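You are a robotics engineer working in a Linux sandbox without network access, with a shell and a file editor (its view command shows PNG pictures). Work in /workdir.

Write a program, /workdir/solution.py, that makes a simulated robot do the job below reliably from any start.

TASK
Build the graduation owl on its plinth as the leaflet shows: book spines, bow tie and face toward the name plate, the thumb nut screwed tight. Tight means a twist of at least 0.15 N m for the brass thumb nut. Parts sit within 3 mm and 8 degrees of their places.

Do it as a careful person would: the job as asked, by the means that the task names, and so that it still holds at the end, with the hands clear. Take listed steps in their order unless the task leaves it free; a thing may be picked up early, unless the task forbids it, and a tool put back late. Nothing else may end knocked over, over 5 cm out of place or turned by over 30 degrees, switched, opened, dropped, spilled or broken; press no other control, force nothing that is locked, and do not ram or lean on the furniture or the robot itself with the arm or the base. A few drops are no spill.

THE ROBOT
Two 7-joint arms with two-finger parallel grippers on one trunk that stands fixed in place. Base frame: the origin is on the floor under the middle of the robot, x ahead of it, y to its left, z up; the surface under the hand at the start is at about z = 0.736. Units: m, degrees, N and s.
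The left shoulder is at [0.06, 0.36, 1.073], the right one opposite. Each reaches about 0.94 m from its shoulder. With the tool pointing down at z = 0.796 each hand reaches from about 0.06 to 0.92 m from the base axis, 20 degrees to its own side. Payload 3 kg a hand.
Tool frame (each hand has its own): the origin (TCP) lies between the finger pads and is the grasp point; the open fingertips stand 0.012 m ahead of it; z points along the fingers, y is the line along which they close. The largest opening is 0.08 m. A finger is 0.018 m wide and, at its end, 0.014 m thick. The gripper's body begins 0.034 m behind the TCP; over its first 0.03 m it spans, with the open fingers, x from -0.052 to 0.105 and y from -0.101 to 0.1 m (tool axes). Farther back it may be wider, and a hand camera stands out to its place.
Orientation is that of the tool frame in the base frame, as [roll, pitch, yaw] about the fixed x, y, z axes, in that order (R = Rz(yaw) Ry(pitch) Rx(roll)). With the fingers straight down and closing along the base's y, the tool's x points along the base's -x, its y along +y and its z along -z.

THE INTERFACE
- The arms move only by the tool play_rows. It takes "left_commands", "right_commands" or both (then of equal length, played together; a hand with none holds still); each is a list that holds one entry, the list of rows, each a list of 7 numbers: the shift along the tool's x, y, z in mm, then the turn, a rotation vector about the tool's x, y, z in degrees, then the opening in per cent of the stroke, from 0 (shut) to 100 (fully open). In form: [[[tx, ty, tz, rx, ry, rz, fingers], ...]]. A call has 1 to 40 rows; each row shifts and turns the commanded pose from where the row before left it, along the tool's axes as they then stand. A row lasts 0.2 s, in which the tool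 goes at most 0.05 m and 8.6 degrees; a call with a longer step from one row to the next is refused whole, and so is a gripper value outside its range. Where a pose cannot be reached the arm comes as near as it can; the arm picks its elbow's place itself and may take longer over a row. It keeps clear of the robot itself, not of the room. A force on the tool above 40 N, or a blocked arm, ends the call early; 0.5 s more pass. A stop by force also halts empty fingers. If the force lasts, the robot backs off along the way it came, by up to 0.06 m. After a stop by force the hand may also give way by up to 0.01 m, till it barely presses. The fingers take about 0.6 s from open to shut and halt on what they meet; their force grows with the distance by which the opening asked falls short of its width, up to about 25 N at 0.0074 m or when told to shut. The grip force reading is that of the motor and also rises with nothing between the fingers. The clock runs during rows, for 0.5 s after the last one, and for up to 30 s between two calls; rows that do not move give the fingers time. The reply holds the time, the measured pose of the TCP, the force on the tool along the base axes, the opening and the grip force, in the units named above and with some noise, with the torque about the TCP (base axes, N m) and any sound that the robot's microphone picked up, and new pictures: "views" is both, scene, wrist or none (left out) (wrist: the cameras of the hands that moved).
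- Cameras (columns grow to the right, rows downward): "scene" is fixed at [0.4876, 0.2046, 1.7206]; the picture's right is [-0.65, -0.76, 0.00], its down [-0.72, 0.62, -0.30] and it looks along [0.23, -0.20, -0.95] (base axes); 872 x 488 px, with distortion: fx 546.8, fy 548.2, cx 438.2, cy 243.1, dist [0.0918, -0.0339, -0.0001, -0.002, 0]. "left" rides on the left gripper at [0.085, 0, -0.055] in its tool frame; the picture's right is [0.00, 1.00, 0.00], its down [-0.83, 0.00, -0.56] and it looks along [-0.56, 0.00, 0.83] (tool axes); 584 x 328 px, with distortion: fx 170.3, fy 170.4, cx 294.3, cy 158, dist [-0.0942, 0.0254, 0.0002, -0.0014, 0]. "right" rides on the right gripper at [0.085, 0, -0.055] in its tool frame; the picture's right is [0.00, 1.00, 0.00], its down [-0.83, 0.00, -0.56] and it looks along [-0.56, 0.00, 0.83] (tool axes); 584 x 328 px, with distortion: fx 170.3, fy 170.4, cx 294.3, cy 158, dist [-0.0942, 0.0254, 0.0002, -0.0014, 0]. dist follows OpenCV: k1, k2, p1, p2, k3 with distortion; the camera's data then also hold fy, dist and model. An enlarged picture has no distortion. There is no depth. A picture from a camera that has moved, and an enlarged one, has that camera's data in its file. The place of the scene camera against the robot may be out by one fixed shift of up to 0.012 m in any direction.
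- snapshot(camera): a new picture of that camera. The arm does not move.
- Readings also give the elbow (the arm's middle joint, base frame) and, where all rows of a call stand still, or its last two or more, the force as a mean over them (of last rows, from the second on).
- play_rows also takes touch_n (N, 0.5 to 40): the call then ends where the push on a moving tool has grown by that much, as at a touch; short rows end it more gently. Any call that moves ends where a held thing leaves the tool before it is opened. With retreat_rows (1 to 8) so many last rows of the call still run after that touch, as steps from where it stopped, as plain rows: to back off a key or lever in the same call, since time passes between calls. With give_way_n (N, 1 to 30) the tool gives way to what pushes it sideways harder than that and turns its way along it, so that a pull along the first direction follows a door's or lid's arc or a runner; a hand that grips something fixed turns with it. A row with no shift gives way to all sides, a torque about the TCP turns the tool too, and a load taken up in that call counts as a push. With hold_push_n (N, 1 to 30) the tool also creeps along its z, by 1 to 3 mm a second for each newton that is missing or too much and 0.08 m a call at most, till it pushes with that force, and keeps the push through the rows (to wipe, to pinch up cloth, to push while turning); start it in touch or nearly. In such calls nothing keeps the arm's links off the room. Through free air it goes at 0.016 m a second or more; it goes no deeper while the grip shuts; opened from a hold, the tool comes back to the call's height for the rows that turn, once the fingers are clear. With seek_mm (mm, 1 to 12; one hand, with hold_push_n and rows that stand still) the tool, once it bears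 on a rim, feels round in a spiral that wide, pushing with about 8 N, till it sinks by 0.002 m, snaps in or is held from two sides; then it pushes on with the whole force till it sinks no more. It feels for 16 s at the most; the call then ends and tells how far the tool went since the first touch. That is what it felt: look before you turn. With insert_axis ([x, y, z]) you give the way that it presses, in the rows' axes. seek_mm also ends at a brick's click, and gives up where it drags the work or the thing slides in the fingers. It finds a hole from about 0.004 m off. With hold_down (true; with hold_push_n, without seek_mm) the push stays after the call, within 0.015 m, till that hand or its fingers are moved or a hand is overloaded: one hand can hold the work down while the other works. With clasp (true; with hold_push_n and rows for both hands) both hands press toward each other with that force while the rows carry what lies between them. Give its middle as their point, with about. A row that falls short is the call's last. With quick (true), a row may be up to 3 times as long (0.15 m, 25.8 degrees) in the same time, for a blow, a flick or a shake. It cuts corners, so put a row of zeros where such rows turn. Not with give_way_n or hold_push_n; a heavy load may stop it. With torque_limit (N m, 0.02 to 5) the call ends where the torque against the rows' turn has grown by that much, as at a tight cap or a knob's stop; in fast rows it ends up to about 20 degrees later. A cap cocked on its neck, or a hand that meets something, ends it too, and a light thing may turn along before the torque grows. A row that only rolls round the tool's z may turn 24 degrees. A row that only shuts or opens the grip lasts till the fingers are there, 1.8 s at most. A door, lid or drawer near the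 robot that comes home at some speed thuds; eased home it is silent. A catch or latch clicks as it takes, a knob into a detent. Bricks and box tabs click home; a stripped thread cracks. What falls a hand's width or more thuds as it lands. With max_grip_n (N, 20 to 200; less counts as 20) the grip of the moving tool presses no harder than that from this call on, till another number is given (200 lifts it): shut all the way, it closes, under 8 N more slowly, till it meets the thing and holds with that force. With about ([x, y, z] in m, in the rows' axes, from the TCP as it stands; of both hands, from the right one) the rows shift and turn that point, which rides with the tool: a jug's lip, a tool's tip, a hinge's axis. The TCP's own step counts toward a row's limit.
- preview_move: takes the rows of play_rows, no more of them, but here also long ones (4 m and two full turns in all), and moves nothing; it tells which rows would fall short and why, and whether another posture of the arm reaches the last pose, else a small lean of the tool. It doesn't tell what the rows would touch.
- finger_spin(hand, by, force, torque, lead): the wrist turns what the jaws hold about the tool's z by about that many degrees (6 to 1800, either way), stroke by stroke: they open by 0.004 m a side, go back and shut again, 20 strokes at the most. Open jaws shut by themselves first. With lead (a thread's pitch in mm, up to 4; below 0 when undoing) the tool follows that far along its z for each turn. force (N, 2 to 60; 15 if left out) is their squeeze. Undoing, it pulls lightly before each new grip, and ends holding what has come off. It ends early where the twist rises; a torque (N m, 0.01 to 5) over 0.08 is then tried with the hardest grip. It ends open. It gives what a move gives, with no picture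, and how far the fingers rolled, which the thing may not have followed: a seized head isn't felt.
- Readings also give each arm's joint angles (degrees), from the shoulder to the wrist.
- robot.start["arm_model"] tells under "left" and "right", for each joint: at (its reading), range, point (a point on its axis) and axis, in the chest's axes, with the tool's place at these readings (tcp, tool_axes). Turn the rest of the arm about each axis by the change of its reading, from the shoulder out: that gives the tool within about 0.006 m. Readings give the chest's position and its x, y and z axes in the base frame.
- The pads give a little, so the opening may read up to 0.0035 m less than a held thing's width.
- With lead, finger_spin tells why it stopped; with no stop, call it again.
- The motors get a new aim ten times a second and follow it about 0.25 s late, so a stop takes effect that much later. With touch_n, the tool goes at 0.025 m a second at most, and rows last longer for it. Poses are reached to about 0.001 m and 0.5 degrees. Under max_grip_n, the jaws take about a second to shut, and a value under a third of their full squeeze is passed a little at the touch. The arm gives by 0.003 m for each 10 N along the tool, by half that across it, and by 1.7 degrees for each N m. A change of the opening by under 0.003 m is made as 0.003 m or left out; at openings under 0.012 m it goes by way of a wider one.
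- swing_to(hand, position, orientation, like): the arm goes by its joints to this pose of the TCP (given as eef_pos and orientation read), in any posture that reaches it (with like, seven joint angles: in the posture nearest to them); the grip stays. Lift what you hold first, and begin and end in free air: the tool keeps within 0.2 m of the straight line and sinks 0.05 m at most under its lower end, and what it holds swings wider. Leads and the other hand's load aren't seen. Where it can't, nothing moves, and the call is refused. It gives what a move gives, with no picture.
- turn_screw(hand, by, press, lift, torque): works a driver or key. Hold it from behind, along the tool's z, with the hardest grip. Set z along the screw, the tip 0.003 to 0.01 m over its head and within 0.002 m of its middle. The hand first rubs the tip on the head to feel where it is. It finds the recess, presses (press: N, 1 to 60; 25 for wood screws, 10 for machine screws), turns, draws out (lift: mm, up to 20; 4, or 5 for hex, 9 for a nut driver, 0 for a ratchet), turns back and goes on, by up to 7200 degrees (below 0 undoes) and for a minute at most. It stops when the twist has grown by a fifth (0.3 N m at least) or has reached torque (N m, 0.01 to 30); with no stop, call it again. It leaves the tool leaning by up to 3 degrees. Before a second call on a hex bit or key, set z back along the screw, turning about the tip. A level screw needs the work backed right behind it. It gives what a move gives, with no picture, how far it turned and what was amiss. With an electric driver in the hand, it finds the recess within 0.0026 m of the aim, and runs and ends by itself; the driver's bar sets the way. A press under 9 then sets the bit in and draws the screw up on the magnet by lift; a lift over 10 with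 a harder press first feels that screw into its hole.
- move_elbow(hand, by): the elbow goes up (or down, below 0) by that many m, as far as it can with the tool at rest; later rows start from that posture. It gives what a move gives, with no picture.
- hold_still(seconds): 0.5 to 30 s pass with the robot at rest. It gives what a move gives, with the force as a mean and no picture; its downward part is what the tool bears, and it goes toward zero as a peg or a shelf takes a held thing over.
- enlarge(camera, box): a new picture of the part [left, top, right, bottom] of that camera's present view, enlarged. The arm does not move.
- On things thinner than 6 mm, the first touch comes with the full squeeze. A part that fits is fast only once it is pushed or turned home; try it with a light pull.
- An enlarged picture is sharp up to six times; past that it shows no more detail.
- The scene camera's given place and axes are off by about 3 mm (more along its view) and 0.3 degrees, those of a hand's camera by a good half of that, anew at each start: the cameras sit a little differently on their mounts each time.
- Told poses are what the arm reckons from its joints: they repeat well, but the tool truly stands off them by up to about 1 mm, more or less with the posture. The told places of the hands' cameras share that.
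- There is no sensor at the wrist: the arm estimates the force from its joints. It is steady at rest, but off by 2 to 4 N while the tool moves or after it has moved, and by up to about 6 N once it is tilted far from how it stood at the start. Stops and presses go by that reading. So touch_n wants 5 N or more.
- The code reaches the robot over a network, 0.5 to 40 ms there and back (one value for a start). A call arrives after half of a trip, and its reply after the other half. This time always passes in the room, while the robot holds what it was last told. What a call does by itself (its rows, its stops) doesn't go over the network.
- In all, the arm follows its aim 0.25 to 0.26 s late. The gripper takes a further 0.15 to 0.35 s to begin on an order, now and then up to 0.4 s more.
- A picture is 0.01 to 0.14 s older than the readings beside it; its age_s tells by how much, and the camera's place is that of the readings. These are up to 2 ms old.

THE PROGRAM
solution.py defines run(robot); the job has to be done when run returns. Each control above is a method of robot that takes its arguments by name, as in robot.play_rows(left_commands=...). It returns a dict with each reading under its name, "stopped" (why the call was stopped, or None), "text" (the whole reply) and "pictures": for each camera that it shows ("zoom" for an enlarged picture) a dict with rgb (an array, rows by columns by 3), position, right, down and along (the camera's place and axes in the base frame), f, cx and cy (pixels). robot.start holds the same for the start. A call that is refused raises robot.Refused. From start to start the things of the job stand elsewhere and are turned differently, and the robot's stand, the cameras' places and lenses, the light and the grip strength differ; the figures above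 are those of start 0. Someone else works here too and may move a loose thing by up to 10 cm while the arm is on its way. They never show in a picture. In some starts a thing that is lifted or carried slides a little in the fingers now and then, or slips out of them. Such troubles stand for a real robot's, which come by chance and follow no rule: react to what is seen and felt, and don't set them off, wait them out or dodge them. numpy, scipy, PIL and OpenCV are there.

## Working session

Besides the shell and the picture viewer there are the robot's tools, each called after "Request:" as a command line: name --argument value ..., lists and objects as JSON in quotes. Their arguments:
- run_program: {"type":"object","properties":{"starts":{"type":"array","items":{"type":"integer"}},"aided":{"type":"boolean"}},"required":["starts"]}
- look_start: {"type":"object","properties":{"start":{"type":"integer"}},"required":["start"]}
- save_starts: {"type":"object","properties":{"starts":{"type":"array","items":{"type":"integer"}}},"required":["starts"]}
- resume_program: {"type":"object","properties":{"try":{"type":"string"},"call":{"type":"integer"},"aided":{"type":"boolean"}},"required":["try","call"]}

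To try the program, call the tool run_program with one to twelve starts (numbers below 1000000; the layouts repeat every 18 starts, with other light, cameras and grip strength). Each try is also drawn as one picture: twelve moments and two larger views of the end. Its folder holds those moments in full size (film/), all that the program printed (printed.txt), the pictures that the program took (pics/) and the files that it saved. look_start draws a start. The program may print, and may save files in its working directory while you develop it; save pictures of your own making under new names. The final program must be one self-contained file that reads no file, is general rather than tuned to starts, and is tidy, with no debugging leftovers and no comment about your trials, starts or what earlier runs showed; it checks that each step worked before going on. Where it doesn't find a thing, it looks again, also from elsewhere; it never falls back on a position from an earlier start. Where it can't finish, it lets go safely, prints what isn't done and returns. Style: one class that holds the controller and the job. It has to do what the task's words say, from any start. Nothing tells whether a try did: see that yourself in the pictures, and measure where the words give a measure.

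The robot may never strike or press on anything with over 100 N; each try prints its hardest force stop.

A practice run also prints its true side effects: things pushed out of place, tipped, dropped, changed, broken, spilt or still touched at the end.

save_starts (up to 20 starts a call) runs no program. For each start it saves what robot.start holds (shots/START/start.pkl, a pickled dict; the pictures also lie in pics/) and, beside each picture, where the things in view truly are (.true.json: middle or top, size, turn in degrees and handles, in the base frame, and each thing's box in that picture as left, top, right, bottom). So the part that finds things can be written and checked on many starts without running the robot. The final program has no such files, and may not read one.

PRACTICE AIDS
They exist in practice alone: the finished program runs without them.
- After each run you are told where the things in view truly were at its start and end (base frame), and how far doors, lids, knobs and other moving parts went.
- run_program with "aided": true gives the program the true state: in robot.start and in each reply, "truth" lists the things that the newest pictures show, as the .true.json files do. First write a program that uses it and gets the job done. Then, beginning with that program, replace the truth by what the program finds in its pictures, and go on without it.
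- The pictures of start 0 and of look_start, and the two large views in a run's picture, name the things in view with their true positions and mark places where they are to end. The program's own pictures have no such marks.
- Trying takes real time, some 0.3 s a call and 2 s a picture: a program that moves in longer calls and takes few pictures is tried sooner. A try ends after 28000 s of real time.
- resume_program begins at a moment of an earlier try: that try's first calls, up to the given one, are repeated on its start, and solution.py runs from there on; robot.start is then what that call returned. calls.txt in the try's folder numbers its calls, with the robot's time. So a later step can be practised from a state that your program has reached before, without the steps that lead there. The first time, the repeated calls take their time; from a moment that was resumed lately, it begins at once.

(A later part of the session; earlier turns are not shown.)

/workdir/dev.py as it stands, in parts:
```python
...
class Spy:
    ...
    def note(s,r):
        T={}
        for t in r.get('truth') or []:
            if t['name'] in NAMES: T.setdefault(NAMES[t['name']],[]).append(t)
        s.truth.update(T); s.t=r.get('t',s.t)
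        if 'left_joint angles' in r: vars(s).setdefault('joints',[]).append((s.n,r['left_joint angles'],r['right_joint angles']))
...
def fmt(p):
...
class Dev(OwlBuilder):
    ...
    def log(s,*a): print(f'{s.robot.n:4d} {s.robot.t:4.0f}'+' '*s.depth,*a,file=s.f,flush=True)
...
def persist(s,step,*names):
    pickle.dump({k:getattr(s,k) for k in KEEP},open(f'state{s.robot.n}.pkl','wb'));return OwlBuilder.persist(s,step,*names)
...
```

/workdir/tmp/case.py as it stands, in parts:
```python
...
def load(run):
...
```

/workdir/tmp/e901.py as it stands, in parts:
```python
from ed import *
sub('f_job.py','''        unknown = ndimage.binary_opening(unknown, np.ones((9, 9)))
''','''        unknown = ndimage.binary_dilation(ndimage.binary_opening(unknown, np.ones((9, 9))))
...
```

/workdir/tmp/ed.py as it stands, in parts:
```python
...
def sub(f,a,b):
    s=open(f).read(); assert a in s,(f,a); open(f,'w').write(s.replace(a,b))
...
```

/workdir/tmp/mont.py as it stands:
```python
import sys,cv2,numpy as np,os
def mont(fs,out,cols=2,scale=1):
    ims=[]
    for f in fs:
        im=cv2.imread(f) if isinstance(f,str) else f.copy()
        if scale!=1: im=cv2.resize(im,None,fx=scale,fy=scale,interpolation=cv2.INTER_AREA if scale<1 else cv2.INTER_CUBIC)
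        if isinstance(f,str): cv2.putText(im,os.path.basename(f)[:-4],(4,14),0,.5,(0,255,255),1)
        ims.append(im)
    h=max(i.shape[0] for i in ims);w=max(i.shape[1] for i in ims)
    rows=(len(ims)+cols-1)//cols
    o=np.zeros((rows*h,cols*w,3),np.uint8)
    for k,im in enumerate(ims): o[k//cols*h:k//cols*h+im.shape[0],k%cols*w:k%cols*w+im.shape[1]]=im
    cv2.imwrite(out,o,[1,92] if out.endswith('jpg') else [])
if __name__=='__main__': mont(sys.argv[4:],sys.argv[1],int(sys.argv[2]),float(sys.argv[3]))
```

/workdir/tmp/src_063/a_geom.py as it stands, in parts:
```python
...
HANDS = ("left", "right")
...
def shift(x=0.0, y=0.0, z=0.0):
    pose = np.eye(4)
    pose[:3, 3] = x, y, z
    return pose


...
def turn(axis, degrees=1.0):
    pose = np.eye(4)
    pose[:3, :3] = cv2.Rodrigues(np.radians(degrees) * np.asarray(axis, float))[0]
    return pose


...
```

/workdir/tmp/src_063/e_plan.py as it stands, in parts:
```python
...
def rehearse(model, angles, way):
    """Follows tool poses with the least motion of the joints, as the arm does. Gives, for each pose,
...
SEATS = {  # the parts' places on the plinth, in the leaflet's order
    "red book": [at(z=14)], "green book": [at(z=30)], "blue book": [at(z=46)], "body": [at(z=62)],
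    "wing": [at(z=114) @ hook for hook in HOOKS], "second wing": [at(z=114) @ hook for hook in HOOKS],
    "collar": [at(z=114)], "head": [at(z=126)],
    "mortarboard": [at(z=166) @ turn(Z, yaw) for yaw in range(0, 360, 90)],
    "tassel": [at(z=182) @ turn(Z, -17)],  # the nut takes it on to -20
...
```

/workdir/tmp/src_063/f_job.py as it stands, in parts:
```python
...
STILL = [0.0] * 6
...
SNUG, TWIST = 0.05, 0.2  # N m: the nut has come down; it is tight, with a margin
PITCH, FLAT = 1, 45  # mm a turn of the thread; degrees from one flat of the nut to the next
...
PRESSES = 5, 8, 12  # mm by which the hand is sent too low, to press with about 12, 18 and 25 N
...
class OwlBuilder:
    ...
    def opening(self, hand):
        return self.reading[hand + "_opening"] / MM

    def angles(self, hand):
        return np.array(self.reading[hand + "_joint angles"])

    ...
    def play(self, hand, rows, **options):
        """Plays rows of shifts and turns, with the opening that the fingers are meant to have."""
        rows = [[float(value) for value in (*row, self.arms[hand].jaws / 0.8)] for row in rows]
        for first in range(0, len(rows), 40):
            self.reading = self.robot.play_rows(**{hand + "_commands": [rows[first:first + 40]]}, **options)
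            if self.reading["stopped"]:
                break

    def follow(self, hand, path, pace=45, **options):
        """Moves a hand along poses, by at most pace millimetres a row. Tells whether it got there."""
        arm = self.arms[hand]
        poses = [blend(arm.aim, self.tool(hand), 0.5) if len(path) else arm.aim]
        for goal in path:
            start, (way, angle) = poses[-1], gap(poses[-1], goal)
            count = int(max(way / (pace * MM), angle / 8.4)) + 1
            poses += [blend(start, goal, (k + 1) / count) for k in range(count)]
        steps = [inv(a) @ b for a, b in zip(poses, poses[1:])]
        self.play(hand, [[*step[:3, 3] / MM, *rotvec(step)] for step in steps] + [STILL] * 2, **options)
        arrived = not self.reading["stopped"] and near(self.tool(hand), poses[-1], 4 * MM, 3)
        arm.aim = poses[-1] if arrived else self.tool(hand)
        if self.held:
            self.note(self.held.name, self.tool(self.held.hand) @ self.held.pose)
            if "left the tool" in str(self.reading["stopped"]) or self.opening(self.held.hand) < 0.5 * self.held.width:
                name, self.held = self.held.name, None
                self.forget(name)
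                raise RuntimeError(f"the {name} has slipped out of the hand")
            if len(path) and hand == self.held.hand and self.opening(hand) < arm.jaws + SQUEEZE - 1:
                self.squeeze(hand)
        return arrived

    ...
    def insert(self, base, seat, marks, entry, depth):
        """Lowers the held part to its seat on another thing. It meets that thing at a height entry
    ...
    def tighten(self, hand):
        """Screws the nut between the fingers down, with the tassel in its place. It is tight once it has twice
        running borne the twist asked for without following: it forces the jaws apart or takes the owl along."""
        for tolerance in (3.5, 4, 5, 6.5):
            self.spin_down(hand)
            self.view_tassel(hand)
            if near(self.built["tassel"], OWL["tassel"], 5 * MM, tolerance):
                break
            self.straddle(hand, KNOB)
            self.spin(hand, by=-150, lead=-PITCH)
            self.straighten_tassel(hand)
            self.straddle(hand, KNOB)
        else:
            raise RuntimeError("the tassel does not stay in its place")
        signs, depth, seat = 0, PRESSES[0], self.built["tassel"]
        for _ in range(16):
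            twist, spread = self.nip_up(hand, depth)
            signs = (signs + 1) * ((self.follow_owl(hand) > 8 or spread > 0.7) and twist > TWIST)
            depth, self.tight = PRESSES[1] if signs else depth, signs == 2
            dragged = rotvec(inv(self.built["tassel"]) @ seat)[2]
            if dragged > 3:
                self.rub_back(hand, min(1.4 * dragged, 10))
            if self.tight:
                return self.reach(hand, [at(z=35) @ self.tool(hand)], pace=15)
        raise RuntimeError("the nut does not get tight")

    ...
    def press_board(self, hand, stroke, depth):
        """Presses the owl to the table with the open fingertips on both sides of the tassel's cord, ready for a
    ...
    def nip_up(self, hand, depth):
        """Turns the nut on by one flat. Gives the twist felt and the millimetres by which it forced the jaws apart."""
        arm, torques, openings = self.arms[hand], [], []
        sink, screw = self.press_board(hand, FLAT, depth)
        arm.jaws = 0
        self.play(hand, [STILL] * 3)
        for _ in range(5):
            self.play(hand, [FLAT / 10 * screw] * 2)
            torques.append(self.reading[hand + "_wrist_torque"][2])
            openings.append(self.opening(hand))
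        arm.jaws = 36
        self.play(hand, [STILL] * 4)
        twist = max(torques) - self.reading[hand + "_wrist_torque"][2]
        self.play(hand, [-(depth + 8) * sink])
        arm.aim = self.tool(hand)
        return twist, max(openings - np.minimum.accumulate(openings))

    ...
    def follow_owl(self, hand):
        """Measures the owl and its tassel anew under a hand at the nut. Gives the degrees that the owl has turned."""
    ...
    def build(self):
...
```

View /workdir/runs/066_start5034/film.png

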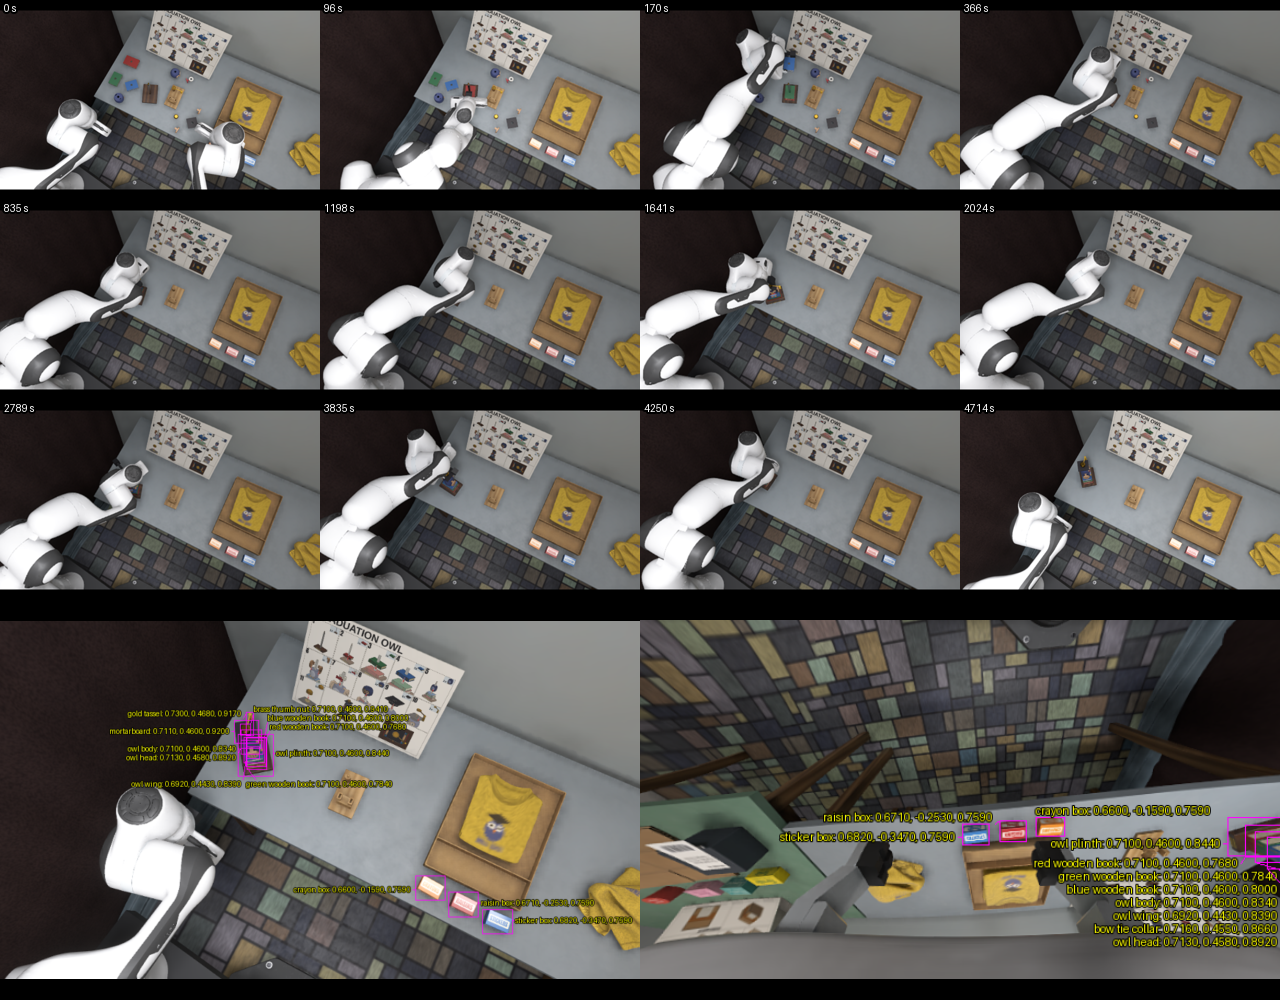

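```bash
cd /workdir; grep -n "finger_spin\|swing_to" runs/066_start5034/calls.txt | cut -d: -f2 | tr '\n' ';'; echo; ls -la --time-style=full-iso runs/066_start503*/printed.txt | cut -c30-; ls runs/066_start5034/pics | grep -c png
```

```text
401 644.0 s finger_spin;405 714.5 s finger_spin;409 758.5 s finger_spin;413 768.6 s finger_spin;417 834.8 s finger_spin;421 902.9 s finger_spin;425 934.3 s finger_spin;429 945.4 s finger_spin;433 972.7 s finger_spin;437 987.2 s finger_spin;717 1345.3 s finger_spin;721 1359.6 s finger_spin;1001 1715.5 s finger_spin;1005 1730.0 s finger_spin;1285 2088.1 s finger_spin;1289 2102.4 s finger_spin;1298 2152.2 s finger_spin;1313 2190.8 s finger_spin;1317 2205.7 s finger_spin;1599 2566.7 s finger_spin;1603 2580.5 s finger_spin;1612 2610.6 s finger_spin;1627 2647.8 s finger_spin;1631 2662.2 s finger_spin;1640 2695.7 s finger_spin;1655 2732.4 s finger_spin;1659 2747.0 s finger_spin;1939 3102.6 s finger_spin;1943 3117.2 s finger_spin;1952 3159.6 s finger_spin;1967 3197.9 s finger_spin;1971 3212.3 s finger_spin;2257 3578.4 s finger_spin;2261 3592.6 s finger_spin;2270 3637.6 s finger_spin;2285 3676.1 s finger_spin;2289 3690.7 s finger_spin;2569 4050.9 s finger_spin;2573 4065.8 s finger_spin;2582 4125.4 s finger_spin;2598 4167.8 s finger_spin;2662 4250.0 s finger_spin;2666 4264.6 s finger_spin;2675 4296.2 s finger_spin;2690 4336.1 s finger_spin;2694 4350.9 s finger_spin;2703 4395.6 s finger_spin;2718 4431.6 s finger_spin;2722 4446.6 s finger_spin;
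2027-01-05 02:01:03.966156594 +0000 runs/066_start5034/printed.txt
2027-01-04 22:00:02.301546625 +0000 runs/066_start5035/printed.txt
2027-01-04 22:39:08.613645588 +0000 runs/066_start5036/printed.txt
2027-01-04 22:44:23.715608244 +0000 runs/066_start5037/printed.txt
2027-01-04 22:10:19.263261309 +0000 runs/066_start5038/printed.txt
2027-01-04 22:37:30.861641465 +0000 runs/066_start5039/printed.txt
875
```

```bash
cd /workdir; sed -n '437,480p' runs/066_start5034/calls.txt | tr '\n' ';' | sed 's/play_rows/p/g'; echo; ls runs/066_start5034/pics | grep png | sort -n | awk -F_ '$1>455 && $1<730' | tr '\n' ' '
```

```text
437 987.2 s finger_spin;438 987.2 s snapshot;439 987.3 s enlarge;440 992.0 s p;441 994.1 s p;442 994.2 s snapshot;443 994.2 s enlarge;444 999.6 s p;445 1001.3 s p;446 1002.7 s p;447 1003.6 s p;448 1005.1 s p;449 1006.1 s p;450 1007.0 s p;451 1008.0 s p;452 1008.9 s p;453 1009.8 s p;454 1011.8 s p;455 1012.5 s p;456 1012.6 s snapshot;457 1012.6 s enlarge;458 1018.2 s p;459 1019.9 s p;460 1021.2 s p;461 1022.2 s p;462 1023.5 s p;463 1024.4 s p;464 1025.4 s p;465 1026.3 s p;466 1027.3 s p;467 1028.2 s p;468 1030.4 s p;469 1031.1 s p;470 1031.1 s snapshot;471 1031.2 s enlarge;472 1036.8 s p;473 1038.5 s p;474 1039.8 s p;475 1040.8 s p;476 1042.3 s p;477 1043.3 s p;478 1044.3 s p;479 1045.2 s p;480 1046.2 s p;
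457_left.png 458_zoom.png 462_left.png 463_zoom.png 467_left.png 468_zoom.png 471_left.png 472_zoom.png 475_left.png 476_zoom.png 480_left.png 481_zoom.png 484_left.png 485_zoom.png 488_left.png 489_zoom.png 502_left.png 503_zoom.png 517_left.png 518_zoom.png 531_left.png 532_zoom.png 545_left.png 546_zoom.png 560_left.png 561_zoom.png 574_left.png 575_zoom.png 588_left.png 589_zoom.png 603_left.png 604_zoom.png 617_left.png 618_zoom.png 631_left.png 632_zoom.png 646_left.png 647_zoom.png 660_left.png 661_zoom.png 674_left.png 675_zoom.png 688_left.png 689_zoom.png 703_left.png 704_zoom.png 717_left.png 718_zoom.png 721_zoom.png 722_zoom.png 723_zoom.png 724_zoom.png 725_zoom.png 726_zoom.png 727_left.png 729_zoom.png 
```

```bash
cd /workdir; P=runs/066_start5034/pics; python3 tmp/mont.py tmp/m.png 4 0.62 $(for k in 502 517 531 545 560 574 588 603 617 631 646 660 674 688 703 717; do echo $P/${k}_left.png; done); python3 - <<'EOF'
import json,numpy as np
for k in (488,502,517,531,545,560,574,588,603,617,631,646,660,674,688,703,717):
    d=json.load(open(f'/workdir/runs/066_start5034/pics/{k}_left.json')); r=d['right']; print(k, np.round(d['position'],3), round(np.degrees(np.arctan2(r[1],r[0]))))
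EOF
grep -h "nip_up\|follow_owl" runs/062_start501[4678]/log.txt | grep -A1 nip_up | cut -c1-100 | grep -v "^--" | awk '{if($3=="nip_up") printf "%s ", $6; else printf "rot%s; ", $6}'
```

```text
488 [0.589 0.37  1.037] 80
502 [0.597 0.392 1.03 ] 58
517 [0.597 0.393 1.031] 57
531 [0.597 0.394 1.03 ] 56
545 [0.598 0.394 1.029] 56
560 [0.598 0.395 1.03 ] 55
574 [0.6   0.397 1.03 ] 54
588 [0.6   0.398 1.03 ] 53
603 [0.599 0.397 1.031] 53
617 [0.6   0.399 1.03 ] 53
631 [0.6   0.399 1.03 ] 52
646 [0.6   0.398 1.03 ] 51
660 [0.6  0.4  1.03] 50
674 [0.601 0.402 1.03 ] 48
688 [0.602 0.402 1.031] 47
703 [0.602 0.403 1.031] 45
717 [0.606 0.405 1.03 ] 42
0.11/0.00 rot0.61; 0.29/0.00 rot1.01; 0.26/0.00 rot0.79; 0.35/0.00 rot1.16; 0.38/0.30 rot0.58; 0.46/0.90 rot1.64; 0.46/0.50 rot5.97; 0.67/0.90 rot3.56; 0.59/0.70 rot1.49; 0.56/1.00 rot1.55; 0.70/0.20 rot10.09; 0.15/0.00 rot0.47; 0.37/0.00 rot0.08; 0.06/0.00 rot0.14; 0.09/0.00 rot0.21; 0.33/0.00 rot0.53; 0.59/1.00 rot2.66; 0.47/1.30 rot0.34; 0.70/0.00 rot0.34; 0.34/0.00 rot0.62; 0.30/0.00 rot0.51; 0.34/0.00 rot1.76; 0.19/0.00 rot0.82; 0.67/0.70 rot2.85; 0.77/0.40 rot34.69; 0.57/1.30 rot3.15; 0.28/0.00 rot0.07; 0.44/0.50 rot1.97; 0.17/0.00 rot0.90; 0.24/0.00 rot1.44; 0.27/0.00 rot0.52; 0.30/0.00 rot7.70; 0.29/0.20 rot7.61; 0.42/0.20 rot7.85; 0.42/0.20 rot7.58; 0.44/0.20 rot10.70; 0.49/0.50 rot27.69; 
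```

View /workdir/tmp/m.png

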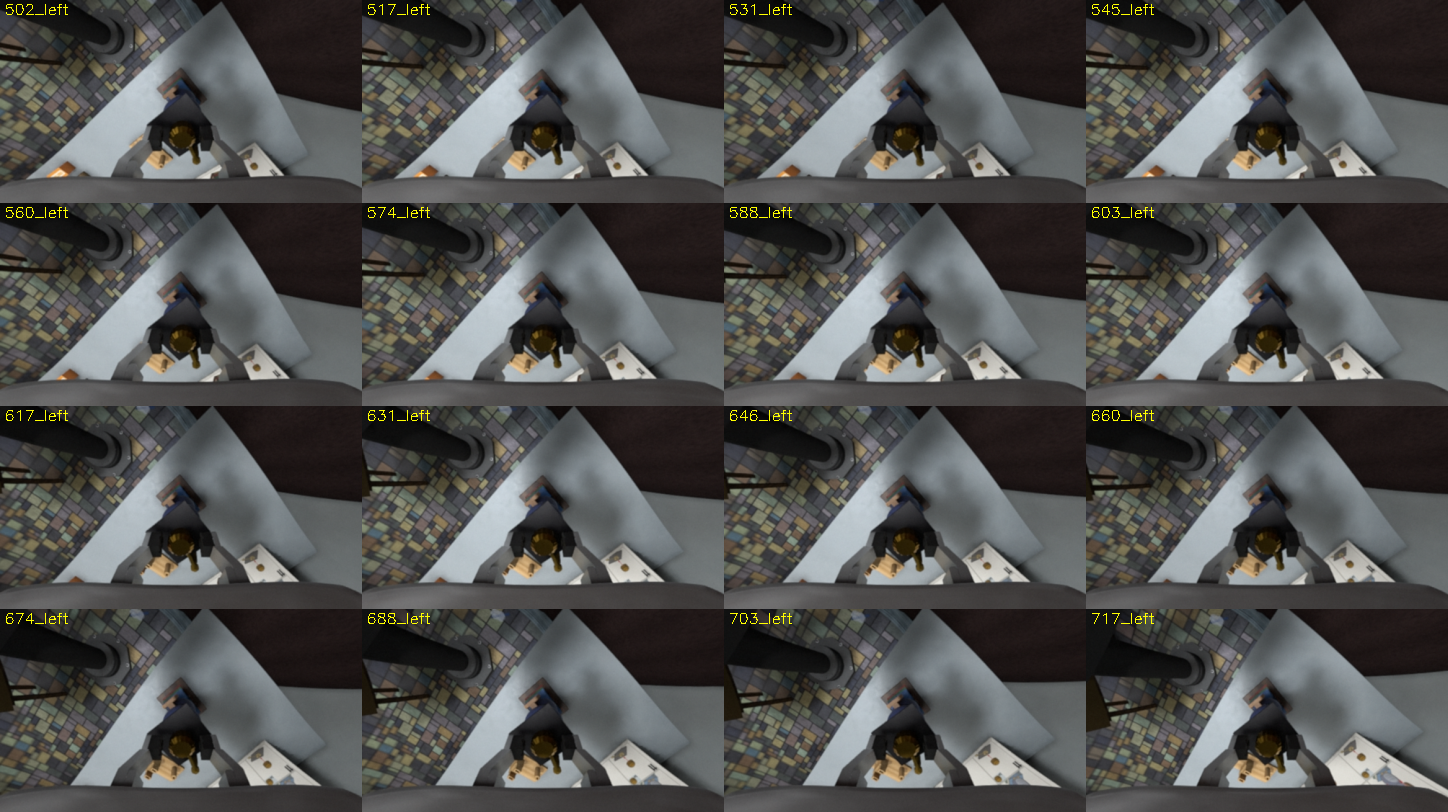

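```bash
cd /workdir; ls -l --time-style=+%H:%M:%S runs/066_start5034/pics/*_left.png | awk '{print $6,$7}' | sed 's/runs.*pics.//; s/_left.png//' | sort -k2 -n | awk 'NR%6==0' | tr '\n' ';'; free -m; P=runs/066_start5034/pics; python3 tmp/mont.py tmp/m.png 4 0.45 $(for k in 503 518 532 546 561 575 589 604 618 632 647 661; do echo $P/${k}_zoom.png; done)
```

```text
00:00:00 099;00:00:00 287;00:00:00 443;00:00:00 471;00:00:00 517;00:00:00 603;00:00:00 688;00:00:00 770;00:00:00 835;00:00:00 920;00:00:00 1006;00:00:00 1067;00:00:00 1152;00:00:00 1237;00:00:00 1312;00:00:00 1375;00:00:00 1440;00:00:00 1525;00:00:00 1609;00:00:00 1672;00:00:00 1721;00:00:00 1786;00:00:00 1871;00:00:00 1955;00:00:00 2016;00:00:00 2072;00:00:00 2157;00:00:00 2242;00:00:00 2328;00:00:00 2365;00:00:00 2449;00:00:00 2534;00:00:00 2608;00:00:00 2672;00:00:00 2741;00:00:00 2780;00:00:00 2844;00:00:00 2928;               total        used        free      shared  buff/cache   available
Mem:            3984         421        3436          13         422        3563
Swap:              0           0           0
```

View /workdir/tmp/m.png

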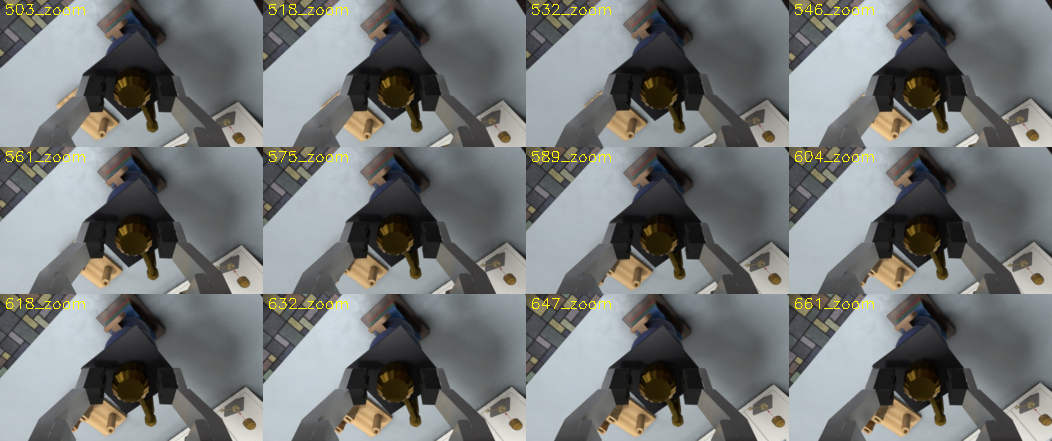

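```bash
cd /workdir; cat > solution.py <<'EOF'
import sys; sys.path.insert(0,'/workdir')
import dev
from dev import *
def nut(robot):
    r=robot.start; hand='left'
    def tool(): 
        p=shift(*r[hand+'_eef_pos']); p[:3,:3]=Rotation.from_euler('xyz',r[hand+'_orientation'],degrees=True).as_matrix(); return p
    def play(rows,j):
        nonlocal r; r=robot.play_rows(left_commands=[[[float(v) for v in (*row,j/.8)] for row in rows]])
    def truth():
        T={t['name']:t for t in robot.snapshot(camera=hand)['truth']}
        return [(n[-6:],T[n]['yaw']) for n in('owl plinth','brass thumb nut','gold tassel') if n in T]
    sink,screw=np.kron(np.eye(2),-tool()[2,:3]); pos=22.5; print(truth())
    for a,n,step,depth in((-22.5,5,9,5),(-28,8,7,5),(-12,5,9,5)):
        t0=time.time()
        play([(a-pos)/8*screw]*8+[STILL]*2,36); play([4*sink]*2+[STILL]*2,36); play([depth/2*sink]*2,36); play([STILL]*3,0)
        o=[r['left_opening']*1e3]; q=[r['left_wrist_torque'][2]]
        for k in range(n): play([step/2*screw]*2,0); o.append(r['left_opening']*1e3); q.append(r['left_wrist_torque'][2])
        g=r['left_gripper_force']; play([STILL]*4,36); q.append(r['left_wrist_torque'][2]); f=r['left_ft_force']; play([-(depth+8)*sink],36); pos=a+n*step
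        print(a,np.round(o,1).tolist(),np.round(q,2).tolist(),g,f,truth(),round(time.time()-t0))
def arm(d):
    f=Dev.follow
    def follow(s,hand,path,*a,**k):
        r=f(s,hand,path,*a,**k)
        if len(path) and s.robot.n>60: s.log('J',hand,fmt(s.tool(hand)),s.angles(hand))
        return r
    Dev.follow=follow
    parts=list(SEATS); d.persist(d.survey,*parts); d.persist(d.bring_in_reach,*parts[:4])
    with suppress(Exception): d.persist(d.add,'red book')
def run(robot):
    nut(robot) if robot.start['t']>100 else dev.run(robot,arm)
EOF
```

```text
(no output)
```

Request:
run_program --starts '[5035]' --aided true

```text
start 5035: the program ran to its end; ended at 140 s after 99 calls; force stops 0; side effects: none; picture: runs/067_start5035/film.png
truly, at the start (base frame, m): owl plinth middle [0.751, 0.084, 0.828], turned -13.0 degrees; red wooden book middle [0.689, 0.24, 0.738], turned -160.0 degrees; green wooden book middle [0.901, 0.39, 0.738], turned 120.0 degrees; blue wooden book middle [0.622, 0.387, 0.738], turned 32.0 degrees; owl body middle [0.723, 0.338, 0.756], turned 166.0 degrees; owl wing middle [0.861, -0.146, 0.753], turned -51.0 degrees; owl wing middle [0.804, -0.069, 0.753], turned -129.0 degrees; bow tie collar middle [0.623, 0.105, 0.736], turned -75.0 degrees; owl head middle [0.816, 0.202, 0.75], turned 154.0 degrees; mortarboard middle [0.726, -0.147, 0.738], turned 30.0 degrees; gold tassel middle [0.753, -0.033, 0.766], turned -93.0 degrees; brass thumb nut middle [0.854, 0.067, 0.738], turned 101.0 degrees; crayon box middle [0.602, -0.254, 0.743], turned -94.0 degrees; raisin box middle [0.601, -0.349, 0.743], turned -91.0 degrees; sticker box middle [0.599, -0.444, 0.743], turned -88.0 degrees; wing stand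 middle [0.718, -0.03, 0.759], turned -93.0 degrees
truly, at the end (base frame, m): owl plinth middle [0.751, 0.085, 0.828], turned -12.0 degrees; red wooden book middle [0.751, 0.085, 0.752], turned -12.0 degrees; green wooden book middle [0.901, 0.39, 0.738], turned 120.0 degrees; blue wooden book middle [0.622, 0.387, 0.738], turned 32.0 degrees; owl body middle [0.723, 0.338, 0.756], turned 166.0 degrees; owl wing middle [0.861, -0.146, 0.753], turned -51.0 degrees; owl wing middle [0.804, -0.069, 0.753], turned -129.0 degrees; bow tie collar middle [0.623, 0.105, 0.736], turned -75.0 degrees; owl head middle [0.816, 0.202, 0.75], turned 154.0 degrees; mortarboard middle [0.726, -0.147, 0.738], turned 30.0 degrees; gold tassel middle [0.753, -0.033, 0.766], turned -93.0 degrees; brass thumb nut middle [0.854, 0.067, 0.738], turned 101.0 degrees; wing stand middle [0.718, -0.03, 0.759], turned -93.0 degrees; owl leaflet middle [1.001, 0.115, 0.863], turned -91.0 degrees; raisin box middle [0.601, -0.349, 0.743], turned -91.0 degrees; sticker box middle [0.599, -0.444, 0.743], turned -88.0 degrees
```

Request:
resume_program --try "066_start5034" --call 555 --aided true

```text
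start 5034: the program ran to its end; ended at 1190 s after 40 calls; force stops 0; side effects: none; picture: runs/068_start5034/film.png
truly, at the start (base frame, m): owl plinth middle [0.7, 0.294, 0.844], turned -151.0 degrees; red wooden book middle [0.802, 0.497, 0.754], turned 100.0 degrees; green wooden book middle [0.662, 0.513, 0.754], turned -171.0 degrees; blue wooden book middle [0.683, 0.412, 0.754], turned 141.0 degrees; owl body middle [0.578, 0.423, 0.772], turned 81.0 degrees; owl wing middle [0.607, 0.057, 0.769], turned -92.0 degrees; owl wing middle [0.762, 0.01, 0.769], turned -85.0 degrees; bow tie collar middle [0.9, 0.148, 0.752], turned -128.0 degrees; owl head middle [0.883, 0.238, 0.766], turned 5.0 degrees; mortarboard middle [0.689, 0.004, 0.754], turned -47.0 degrees; gold tassel middle [0.797, 0.172, 0.782], turned -81.0 degrees; brass thumb nut middle [0.67, 0.097, 0.753], turned -90.0 degrees; crayon box middle [0.66, -0.159, 0.759], turned -86.0 degrees; raisin box middle [0.671, -0.253, 0.759], turned -83.0 degrees; sticker box middle [0.682, -0.347, 0.759], turned -80.0 degrees; gift tray middle [0.897, -0.226, 0.761], turned -83.0 degrees
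truly, at the end (base frame, m): owl plinth middle [0.65, 0.357, 0.844], turned 2.0 degrees; red wooden book middle [0.65, 0.358, 0.768], turned 2.0 degrees; green wooden book middle [0.65, 0.357, 0.784], turned 2.0 degrees; blue wooden book middle [0.65, 0.357, 0.8], turned 2.0 degrees; owl body middle [0.65, 0.357, 0.834], turned 2.0 degrees; owl wing middle [0.625, 0.357, 0.839], turned -179.0 degrees; owl wing middle [0.675, 0.358, 0.839], turned 2.0 degrees; bow tie collar middle [0.65, 0.35, 0.866], turned 1.0 degrees; owl head middle [0.65, 0.354, 0.892], turned 0.0 degrees; mortarboard middle [0.65, 0.357, 0.92], turned -90.0 degrees; gold tassel middle [0.67, 0.351, 0.917], turned -18.0 degrees; brass thumb nut middle [0.65, 0.357, 0.941], turned 78.0 degrees; wing stand middle [0.762, 0.168, 0.775], turned -81.0 degrees; sticker box middle [0.682, -0.347, 0.759], turned -80.0 degrees; raisin box middle [0.671, -0.253, 0.759], turned -83.0 degrees; owl leaflet middle [1.035, 0.274, 0.879], turned -84.0 degrees
[('plinth', 5.0), ('mb nut', 81.0), ('tassel', -15.0)]
-22.5 [23.4, 24.3, 24.6, 24.3, 23.4, 23.4] [0.04, 0.28, 0.17, 0.16, 0.03, 0.2, -0.09] 19.4 [-0.1, -0.5, 0.9] [('plinth', 4.0), ('mb nut', 80.0), ('tassel', -15.0)] 62
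-28 [22.9, 23.5, 24.2, 24.6, 24.4, 24.2, 23.5, 23.1, 23.9] [0.12, 0.11, 0.16, 0.27, 0.27, -0.03, -0.2, 0.34, 0.34, 0.0] 20.1 [-0.5, 0.2, 0.8] [('plinth', 3.0), ('mb nut', 79.0), ('tassel', -17.0)] 89
-12 [24.3, 24.6, 24.3, 23.4, 23.5, 24.2] [0.02, 0.0, 0.14, 0.17, 0.32, 0.29, 0.02] 19.8 [0.0, 0.7, 0.5] [('plinth', 2.0), ('mb nut', 78.0), ('tassel', -18.0)] 68
```

```bash
cd /workdir; R=$(ls -d runs/*5035 | tail -1); awk '$1>=60' $R/log.txt | cut -c1-210 | head -60; python3 -c "
import pickle;m=pickle.load(open('shots/0/start.pkl','rb'))['arm_model'];print(m['left']['range'],m['left']['at'])"
```

```text
  60   79  measure red book #4 q1.62 (688.2,240.2,729.8 y-160.0 t0.1) moved [-0.1  0.   0.8 -0.1  0.2 -0. ] err[-0.8 0.2 -0.2 y0 T0]
  61   82  J left (658.8,229.3,744.1 y-159.7 t179.9) [ 30.4  44.1 -17.3 109.3  24.5  30.1  16.6]
  65   88  J left (658.8,230.0,763.9 y-159.7 t179.9) [ 31.1  41.5 -18.3 110.3  23.5  31.7  17.2]
  66   88  grasp True #5 q1.79 moved [-0.6 -0.5  0.1  0.1  0.1 -0.1] (688.9,240.6,749.6 y-159.9 t0.1) err[-0.1 -0.4 -0.4 y0 T0] op55.4
  66   88  plan red book -> cost=16.18 hand=left grip=grip(z[-0.  0. -1.] x[ 1.  0. -0.] at[31.9 -0.3 14.2]) goal=(652.5,212.5,729.9 y-150.0 t0.0) last=False 0s
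  66   88  PUT_DOWN (652.5,212.5,729.9 y-150.0 t0.0)
  67   90   J left (624.8,196.3,758.5 y-150.1 t179.8) [ 37.1  39.8 -19.4 115.6  25.9  28.6  28.7]
  68   90   grasp True #6 q1.74 moved [-0.3 -0.2  0.1  0.   0.   0. ] (653.1,211.8,744.2 y-150.3 t0.2) err[0.0 -0.2 -0.8 y-0 T0] op55.4
  69   92   J left (624.7,196.4,752.4 y-149.6 t179.8) [ 36.8  40.6 -19.1 115.3  26.3  28.2  28.9]
  70   93    J left (624.4,197.4,744.3 y-149.7 t179.8) [ 36.3  41.6 -18.5 115.   26.7  27.4  28.5]
  70   93   lower 0 -> 0.14 2s
  72   96   J left (624.4,197.4,789.7 y-149.7 t179.8) [ 39.6  35.9 -22.5 117.1  25.   31.5  29.7]
  72   96  plan red book -> cost=4.02 hand=left grip=grip(z[ 0.5  0.  -0.8] x[-0.8  0.  -0.5] at[-31.    0.   17.7]) goal=(749.6,83.5,743.8 y-12.9 t0.0) last=True 0s
  73  103  J left (679.7,228.2,847.3 y30.0 t148.0) [  -6.    47.7   16.7   81.4    7.1   78.1 -144.8]
  75  103  measure red book #7 q1.81 (652.7,213.5,728.8 y-150.0 t0.1) moved [ 0.2  1.  -1.1 -0.  -0.1 -0. ] err[0.7 0.5 -1.2 y-0 T0]
  76  106  J left (679.2,229.3,791.6 y30.0 t148.0) [  -4.5   52.9   14.8   80.4    7.3   73.8 -146.4]
  77  106  measure red book #8 q1.74 (652.9,213.6,729.0 y-150.0 t0.2) moved [ 0.1  0.1  0.2  0.  -0.2  0. ] err[0.8 0.6 -1.0 y-0 T0]
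  78  108  J left (679.6,229.1,747.9 y30.0 t148.0) [  -4.1   58.1   14.5   78.     6.5   71.2 -146.9]
  82  114  J left (679.1,229.2,767.5 y30.0 t148.0) [  -4.4   55.7   14.9   79.3    6.6   72.3 -146.5]
  83  114  grasp True #9 q1.49 moved [-0.1  0.1  0.7  0.  -0.   0.4] (652.0,213.4,748.9 y-150.4 t0.2) err[-0.0 0.4 -1.1 y-0 T0] op55.4
  83  114  plan red book -> cost=1.70 hand=left grip=grip(z[ 0.5  0.  -0.8] x[-0.8 -0.  -0.5] at[-31.4  -0.3  18.5]) goal=(749.6,83.5,743.8 y-12.9 t0.0) last=True 0s
  83  114  MOUNT (749.6,83.5,743.8 y-12.9 t0.0)
  84  121   J left (804.4,89.9,975.5 y167.7 t148.0) [ 34.9  38.1 -17.   91.1  12.6  20.8   1.3]
  87  123   J left (749.3,38.8,965.5 y167.7 t148.0) [ 44.4  34.4 -20.9  99.9   9.3  16.6   9.6]
  89  123   measure plinth #10 q1.71 (749.6,85.2,729.1 y-13.0 t0.2) moved [ 0.1  1.7 -0.8  0.1  0.2 -0. ] err[-1.1 0.6 -0.4 y0 T0]
  90  123   grasp True #11 q1.72 moved [ 0.1  0.1 -0.1 -0.1  0.1 -0. ] (779.8,32.2,946.9 y-12.9 t0.2) err[-0.2 0.2 -1.1 y-1 T0] op55.4
  91  126   J left (719.0,92.2,954.7 y167.7 t148.0) [ 41.6  27.8 -19.4 112.5   9.8   9.9   5.2]
  92  126   grasp True #12 q1.71 moved [-0.1 -0.1  0.2 -0.   0.  -0. ] (749.7,85.4,936.0 y-12.8 t0.2) err[-0.3 0.4 -1.0 y-1 T0] op55.4
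  93  128   J left (719.1,92.3,949.3 y167.7 t148.0) [ 41.3  28.3 -19.  112.5  10.    9.3   5.1]
  94  130    J left (718.8,91.8,917.7 y167.7 t148.0) [ 39.5  31.7 -16.8 112.4  11.    5.8   4.5]
  94  130   lower 156.00 -> 155.94 3s
  95  130   grasp True #13 q1.53 moved [ 0.1 -0.1  0.1  0.2 -0.1  0.2] (749.4,84.9,898.9 y-13.1 t0.2) err[-0.6 -0.1 -1.1 y-1 T0] op55.4
  96  137    J left (719.7,92.6,761.9 y167.4 t148.0) [ 33.1  51.6  -9.4 104.8  12.2  -7.    4.1]
  96  137   lower 0.00 -> 0.03 10s
  98  140   J left (719.6,92.4,806.5 y167.4 t148.0) [ 34.6  45.4 -11.1 108.1  12.1  -3.9   4. ]
  99  140   measure red book #14 q1.66 (750.6,86.1,743.3 y-12.7 t0.3) moved [ 0.9  1.   0.2  0.3 -0.1  0.3] err[-0.4 1.1 -0.7 y-1 T0]
  99  140 END real 175 built 1
[[-164.0, 164.0], [-99.0, 99.0], [-164.0, 164.0], [6.0, 174.0], [-164.0, 164.0], [-33.0, 179.0], [-209.0, 119.0]] [15.42, 0.35, 5.26, 129.19, -0.05, 50.44, 20.73]
```

```bash
cd /workdir/tmp && cat > e902.py <<'EOF'
from ed import *
sub('f_job.py','''        arm, torques, openings = self.arms[hand], [], []
        sink, screw = self.press_board(hand, FLAT, depth)
        arm.jaws = 0
        self.play(hand, [STILL] * 3)
''','''        arm = self.arms[hand]
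        sink, screw = self.press_board(hand, FLAT, depth)
        arm.jaws = 0
        self.play(hand, [STILL] * 3)
        torques, openings = [], [self.opening(hand)]
''')
sub('f_job.py','max(openings - np.minimum.accumulate(openings))','np.diff(openings).clip(0).sum()')
sub('f_job.py','''            signs = (signs + 1) * ((self.follow_owl(hand) > 8 or spread > 0.7) and twist > TWIST)
            depth, self.tight = PRESSES[1] if signs else depth, signs == 2
''','''            firm = self.follow_owl(hand) > 8 or spread > 0.75
            signs = (signs + 1) * (firm and twist > TWIST)
            depth, self.tight = PRESSES[1] if firm else depth, signs == 2
''')
build()
EOF
python3 e902.py; cd /workdir; sed -n '54,76p' runs/066_start5035/calls.txt | tr '\n' ';'; ls runs/067_start5035
```

```text
54 49.9 s play_rows;55 49.9 s enlarge;56 73.6 s play_rows;57 73.6 s snapshot;58 73.7 s enlarge;59 76.0 s play_rows;60 76.0 s enlarge;61 78.8 s play_rows;62 80.2 s play_rows;63 81.1 s play_rows;64 82.6 s play_rows;65 82.7 s enlarge;66 87.0 s play_rows;67 87.0 s enlarge;68 88.4 s play_rows;69 89.6 s play_rows;70 90.9 s play_rows;71 92.5 s play_rows;72 99.3 s play_rows;73 99.3 s snapshot;74 99.4 s enlarge;75 101.7 s play_rows;76 101.7 s enlarge;calls.txt
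cases.pkl
film
film.png
log.txt
ov
pics
printed.txt
solution.py
state0.pkl
state55.pkl
```

```bash
cd /workdir; cat > solution.py <<'EOF'
import sys; sys.path.insert(0,'/workdir')
import dev
from dev import *
def arm(d):
    f=Dev.follow
    def follow(s,hand,path,*a,**k):
        pre=''
        if len(path)>3:
            miss,spare,_=rehearse(s.arms[hand].model,s.angles(hand),inv(s.chest)@np.array(path)); pre=f'pred miss{miss.max()*1e3:.1f} spare{spare[-1]}'
        r=f(s,hand,path,*a,**k)
        if len(path): s.log('J',hand,fmt(s.tool(hand)),s.angles(hand),pre)
        return r
    Dev.follow=follow
    b=Dev.best_way
    def bw(s,*a):
        r=b(s,*a); s.log('way',round(r[0],1),len(r[1]),fmt(a[1])); return r
    Dev.best_way=bw
    for h in HANDS: d.arms[h].aim=d.tool(h)
    d.note('plinth',shift(.730,.082,d.table.z)@turn(Z,75)); d.log('J0',fmt(d.tool('left')),d.angles('left'))
    with suppress(Exception): d.persist(d.add,'red book')
def run(robot): dev.run(robot,arm,'/workdir/runs/067_start5035/state55.pkl')
EOF
```

```text
(no output)
```

Request:
resume_program --try "066_start5035" --call 71 --aided true

```text
start 5035: the program ran to its end; ended at 229 s after 111 calls; force stops 0; side effects: none; picture: runs/069_start5035/film.png
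truly, at the start (base frame, m): owl plinth middle [0.751, 0.084, 0.828], turned -13.0 degrees; red wooden book middle [0.689, 0.24, 0.738], turned -160.0 degrees; green wooden book middle [0.901, 0.39, 0.738], turned 120.0 degrees; blue wooden book middle [0.622, 0.387, 0.738], turned 32.0 degrees; owl body middle [0.723, 0.338, 0.756], turned 166.0 degrees; owl wing middle [0.861, -0.146, 0.753], turned -51.0 degrees; owl wing middle [0.804, -0.069, 0.753], turned -129.0 degrees; bow tie collar middle [0.623, 0.105, 0.736], turned -75.0 degrees; owl head middle [0.816, 0.202, 0.75], turned 154.0 degrees; mortarboard middle [0.726, -0.147, 0.738], turned 30.0 degrees; gold tassel middle [0.753, -0.033, 0.766], turned -93.0 degrees; brass thumb nut middle [0.854, 0.067, 0.738], turned 101.0 degrees; crayon box middle [0.602, -0.254, 0.743], turned -94.0 degrees; raisin box middle [0.601, -0.349, 0.743], turned -91.0 degrees; sticker box middle [0.599, -0.444, 0.743], turned -88.0 degrees; wing stand middle [0.718, -0.03, 0.759], turned -93.0 degrees
truly, at the end (base frame, m): owl plinth middle [0.732, 0.082, 0.828], turned 75.0 degrees; red wooden book middle [0.732, 0.082, 0.752], turned 75.0 degrees; green wooden book middle [0.901, 0.39, 0.738], turned 120.0 degrees; blue wooden book middle [0.622, 0.387, 0.738], turned 32.0 degrees; owl body middle [0.723, 0.338, 0.756], turned 166.0 degrees; owl wing middle [0.861, -0.146, 0.753], turned -51.0 degrees; owl wing middle [0.804, -0.069, 0.753], turned -129.0 degrees; bow tie collar middle [0.623, 0.105, 0.736], turned -75.0 degrees; owl head middle [0.816, 0.202, 0.75], turned 154.0 degrees; mortarboard middle [0.726, -0.147, 0.738], turned 30.0 degrees; gold tassel middle [0.753, -0.033, 0.766], turned -93.0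 degrees; brass thumb nut middle [0.854, 0.067, 0.738], turned 101.0 degrees; wing stand middle [0.718, -0.03, 0.759], turned -93.0 degrees; owl leaflet middle [1.001, 0.115, 0.863], turned -91.0 degrees; raisin box middle [0.601, -0.349, 0.743], turned -91.0 degrees; sticker box middle [0.599, -0.444, 0.743], turned -88.0 degrees
Trouble: the left hand has no free way.
Trouble: the left hand has no free way.
Trouble: the left hand did not get there (out of reach).
Trouble: the left hand did not get there (out of reach).
Trouble: the left hand has no free way.
Trouble: the left hand has no free way.
Trouble: the left hand has no free way.
Trouble: the left hand has no free way.
Trouble: the left hand has no free way.
```

```bash
cd /workdir; R=$(ls -d runs/*5035 | tail -1); cut -c1-200 $R/log.txt | head -50
```

```text
   0   92 J0 (728.6,83.4,941.9 y165.1 t179.2) [ 32.2  38.7 -12.7  82.3   9.1  59.2   2.8]
   0   92 ADD red book
   0   92  plan red book -> cost=3.26 hand=left grip=grip(z[-0.8  0.  -0.6] x[-0.6  0.   0.8] at[31.   0.  17.4]) goal=(730.0,82.0,742.1 y75.0 t0.0) last=True 0s
   0   92  way 4.2 43 (659.6,229.9,845.6 y20.0 t130.0)
   1  100  J left (658.9,229.6,845.6 y20.0 t130.2) [  62.1   43.3  -52.5  115.  -118.6    3.2  -12.4] pred miss0.8 spare[103.   56.7 112.8  58.6  45.7  37.4 132.6]
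   3  100  measure red book #1 q1.82 (689.9,240.9,730.0 y-159.9 t0.1) moved [ 1.2  0.4  1.8 -0.  -0.1  0.1] err[0.9 0.9 0.0 y0 T0]
   3  100  way 0.2 5 (660.8,230.3,792.4 y20.2 t129.9)
   4  102  J left (660.6,230.6,792.5 y20.0 t130.2) [  54.9   46.9  -43.1  112.  -123.5    8.5   -6.5] pred miss0.0 spare[108.6  51.7 120.4  62.   40.3  41.5 124.7]
   5  102  measure red book #2 q1.83 (689.8,240.8,730.4 y-159.9 t0.2) moved [-0.1 -0.2  0.4 -0.1 -0.   0. ] err[0.8 0.8 0.4 y0 T0]
   6  105  J left (660.5,229.9,747.4 y20.0 t130.2) [  51.7   52.   -38.6  108.8 -126.    11.2   -1.6] 
  10  110  J left (660.5,230.1,768.3 y20.0 t130.2) [  53.    49.5  -40.5  110.4 -125.1   10.1   -3.7] 
  11  110  grasp True #3 q1.78 moved [ 0.1  0.3  0.1 -0.  -0.1 -0.4] (689.9,240.9,751.0 y-159.6 t0.3) err[0.9 -0.1 0.0 y0 T0] op55.7
  11  110  plan red book -> cost=0.46 hand=left grip=grip(z[-0.8  0.  -0.6] x[-0.6  0.   0.8] at[31.4 -0.1 17.2]) goal=(730.0,82.0,744.4 y75.0 t0.0) last=True 0s
  11  110  MOUNT (730.0,82.0,744.4 y75.0 t0.0)
  11  110   way 34.4 43 (686.2,142.3,964.6 y-105.7 t130.0)
  11  110   UNWIND left
  12  113    J left (659.3,230.0,1070.0 y20.3 t130.0) [  81.8   52.   -91.1  103.2 -128.4  -32.8    1.5] 
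  12  113   way 34.8 43 (686.2,142.3,964.6 y-105.7 t130.0)
  12  113   RAISED RuntimeError('the left hand has no free way') ['mount:2005', 'insert:1840', 'sight:1637', 'travel:1307']
  12  113 RECOVER
  12  113  SET_ASIDE
  12  113   way inf 53 (696.9,244.2,794.8 y-150.0 t144.0)
  12  113   UNWIND left
  13  114    J left (659.4,230.0,1069.9 y20.3 t130.0) [  81.8   52.   -91.1  103.2 -128.5  -32.8    1.5] 
  13  114   way 91.3 53 (696.9,244.2,794.8 y-150.0 t144.0)
  13  114   RAISED RuntimeError('the left hand has no free way') ['set_aside:2034', 'travel:1307']
  13  114 RECOVER
  13  114  SET_ASIDE
  13  114   way 13.7 37 (672.4,259.1,791.3 y-90.0 t141.0)
  13  114   UNWIND left
  14  116    J left (659.4,230.0,1069.9 y20.3 t130.0) [  81.8   52.   -91.1  103.2 -128.5  -32.8    1.5] 
  14  116   way 13.7 37 (672.4,259.1,791.3 y-90.0 t141.0)
  15  119   !! play_rows ['left hand out of reach, approached as far as the arm can: row 11 (row 11: joint 5, 6 at its end (1 is at the shoulder); short by 0.007 m and 4.0 degrees)'] 
  15  119   follow FAILED left (664.2,243.9,952.4 y-33.1 t152.9) aim (672.4,259.1,791.3 y-90.0 t141.0) [11.5, 30.2, -5.7, 91.7, -163.6, -32.7, -36.4] [0.4, 0.2, -0.3]
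  15  119   J left (664.2,243.9,952.4 y-33.1 t152.9) [  11.5   30.2   -5.7   91.7 -163.6  -32.7  -36.4] pred miss0.4 spare[160.8  21.9 144.9  42.6  46.1 -39.8  87.6]
  15  119   RAISED RuntimeError('the left hand did not get there (out of reach)') ['set_aside:2034', 'travel:1312', 'reach:1224']
  15  119 RECOVER
  16  120  !! play_rows ['left hand out of reach, approached as far as the arm can: row 2 (row 2: joint 5, 6 at its end (1 is at the shoulder); short by 0.014 m and 1.0 degrees)'] 
  16  120  follow FAILED left (662.4,243.5,963.6 y-33.2 t152.1) aim (664.2,243.9,1002.4 y-33.1 t152.9) [11.7, 28.7, -5.9, 92.5, -163.4, -32.7, -36.5] [-1.1, -0.2, -0.4]
  16  120  J left (662.4,243.5,963.6 y-33.2 t152.1) [  11.7   28.7   -5.9   92.5 -163.4  -32.7  -36.5] 
  16  120  SET_ASIDE
  16  120   way 10.3 31 (656.8,202.7,777.9 y60.0 t129.0)
  16  120   UNWIND left
  17  121    !! play_rows ['left hand out of reach, approached as far as the arm can: row 1 (row 1: joint 5, 6 at its end (1 is at the shoulder); short by 0.025 m and 1.0 degrees)'] 
  17  121    follow FAILED left (661.1,244.2,973.6 y-33.3 t151.7) aim (662.4,243.5,1070.0 y-33.2 t152.1) [11.8, 27.5, -6.1, 92.8, -163.4, -33.1, -36.5] [-1.1, -0.1, 1.1]
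  17  121    J left (661.1,244.2,973.6 y-33.3 t151.7) [  11.8   27.5   -6.1   92.8 -163.4  -33.1  -36.5] 
  17  121   way 10.3 31 (656.8,202.7,777.9 y60.0 t129.0)
  18  123   !! play_rows ['left hand out of reach, approached as far as the arm can: row 6 (row 6: joint 5, 6 at its end (1 is at the shoulder); short by 0.008 m and 3.0 degrees)'] 
  18  123   follow FAILED left (659.3,234.4,942.1 y-12.2 t152.8) aim (656.8,202.7,777.9 y60.0 t129.0) [38.5, 34.7, -32.4, 91.8, -164.9, -32.7, -6.1] [-0.7, -0.8, 1.1]
  18  123   J left (659.3,234.4,942.1 y-12.2 t152.8) [  38.5   34.7  -32.4   91.8 -164.9  -32.7   -6.1] pred miss0.2 spare[108.1   6.2  99.1  44.7   3.4 -26.5  25.6]
```

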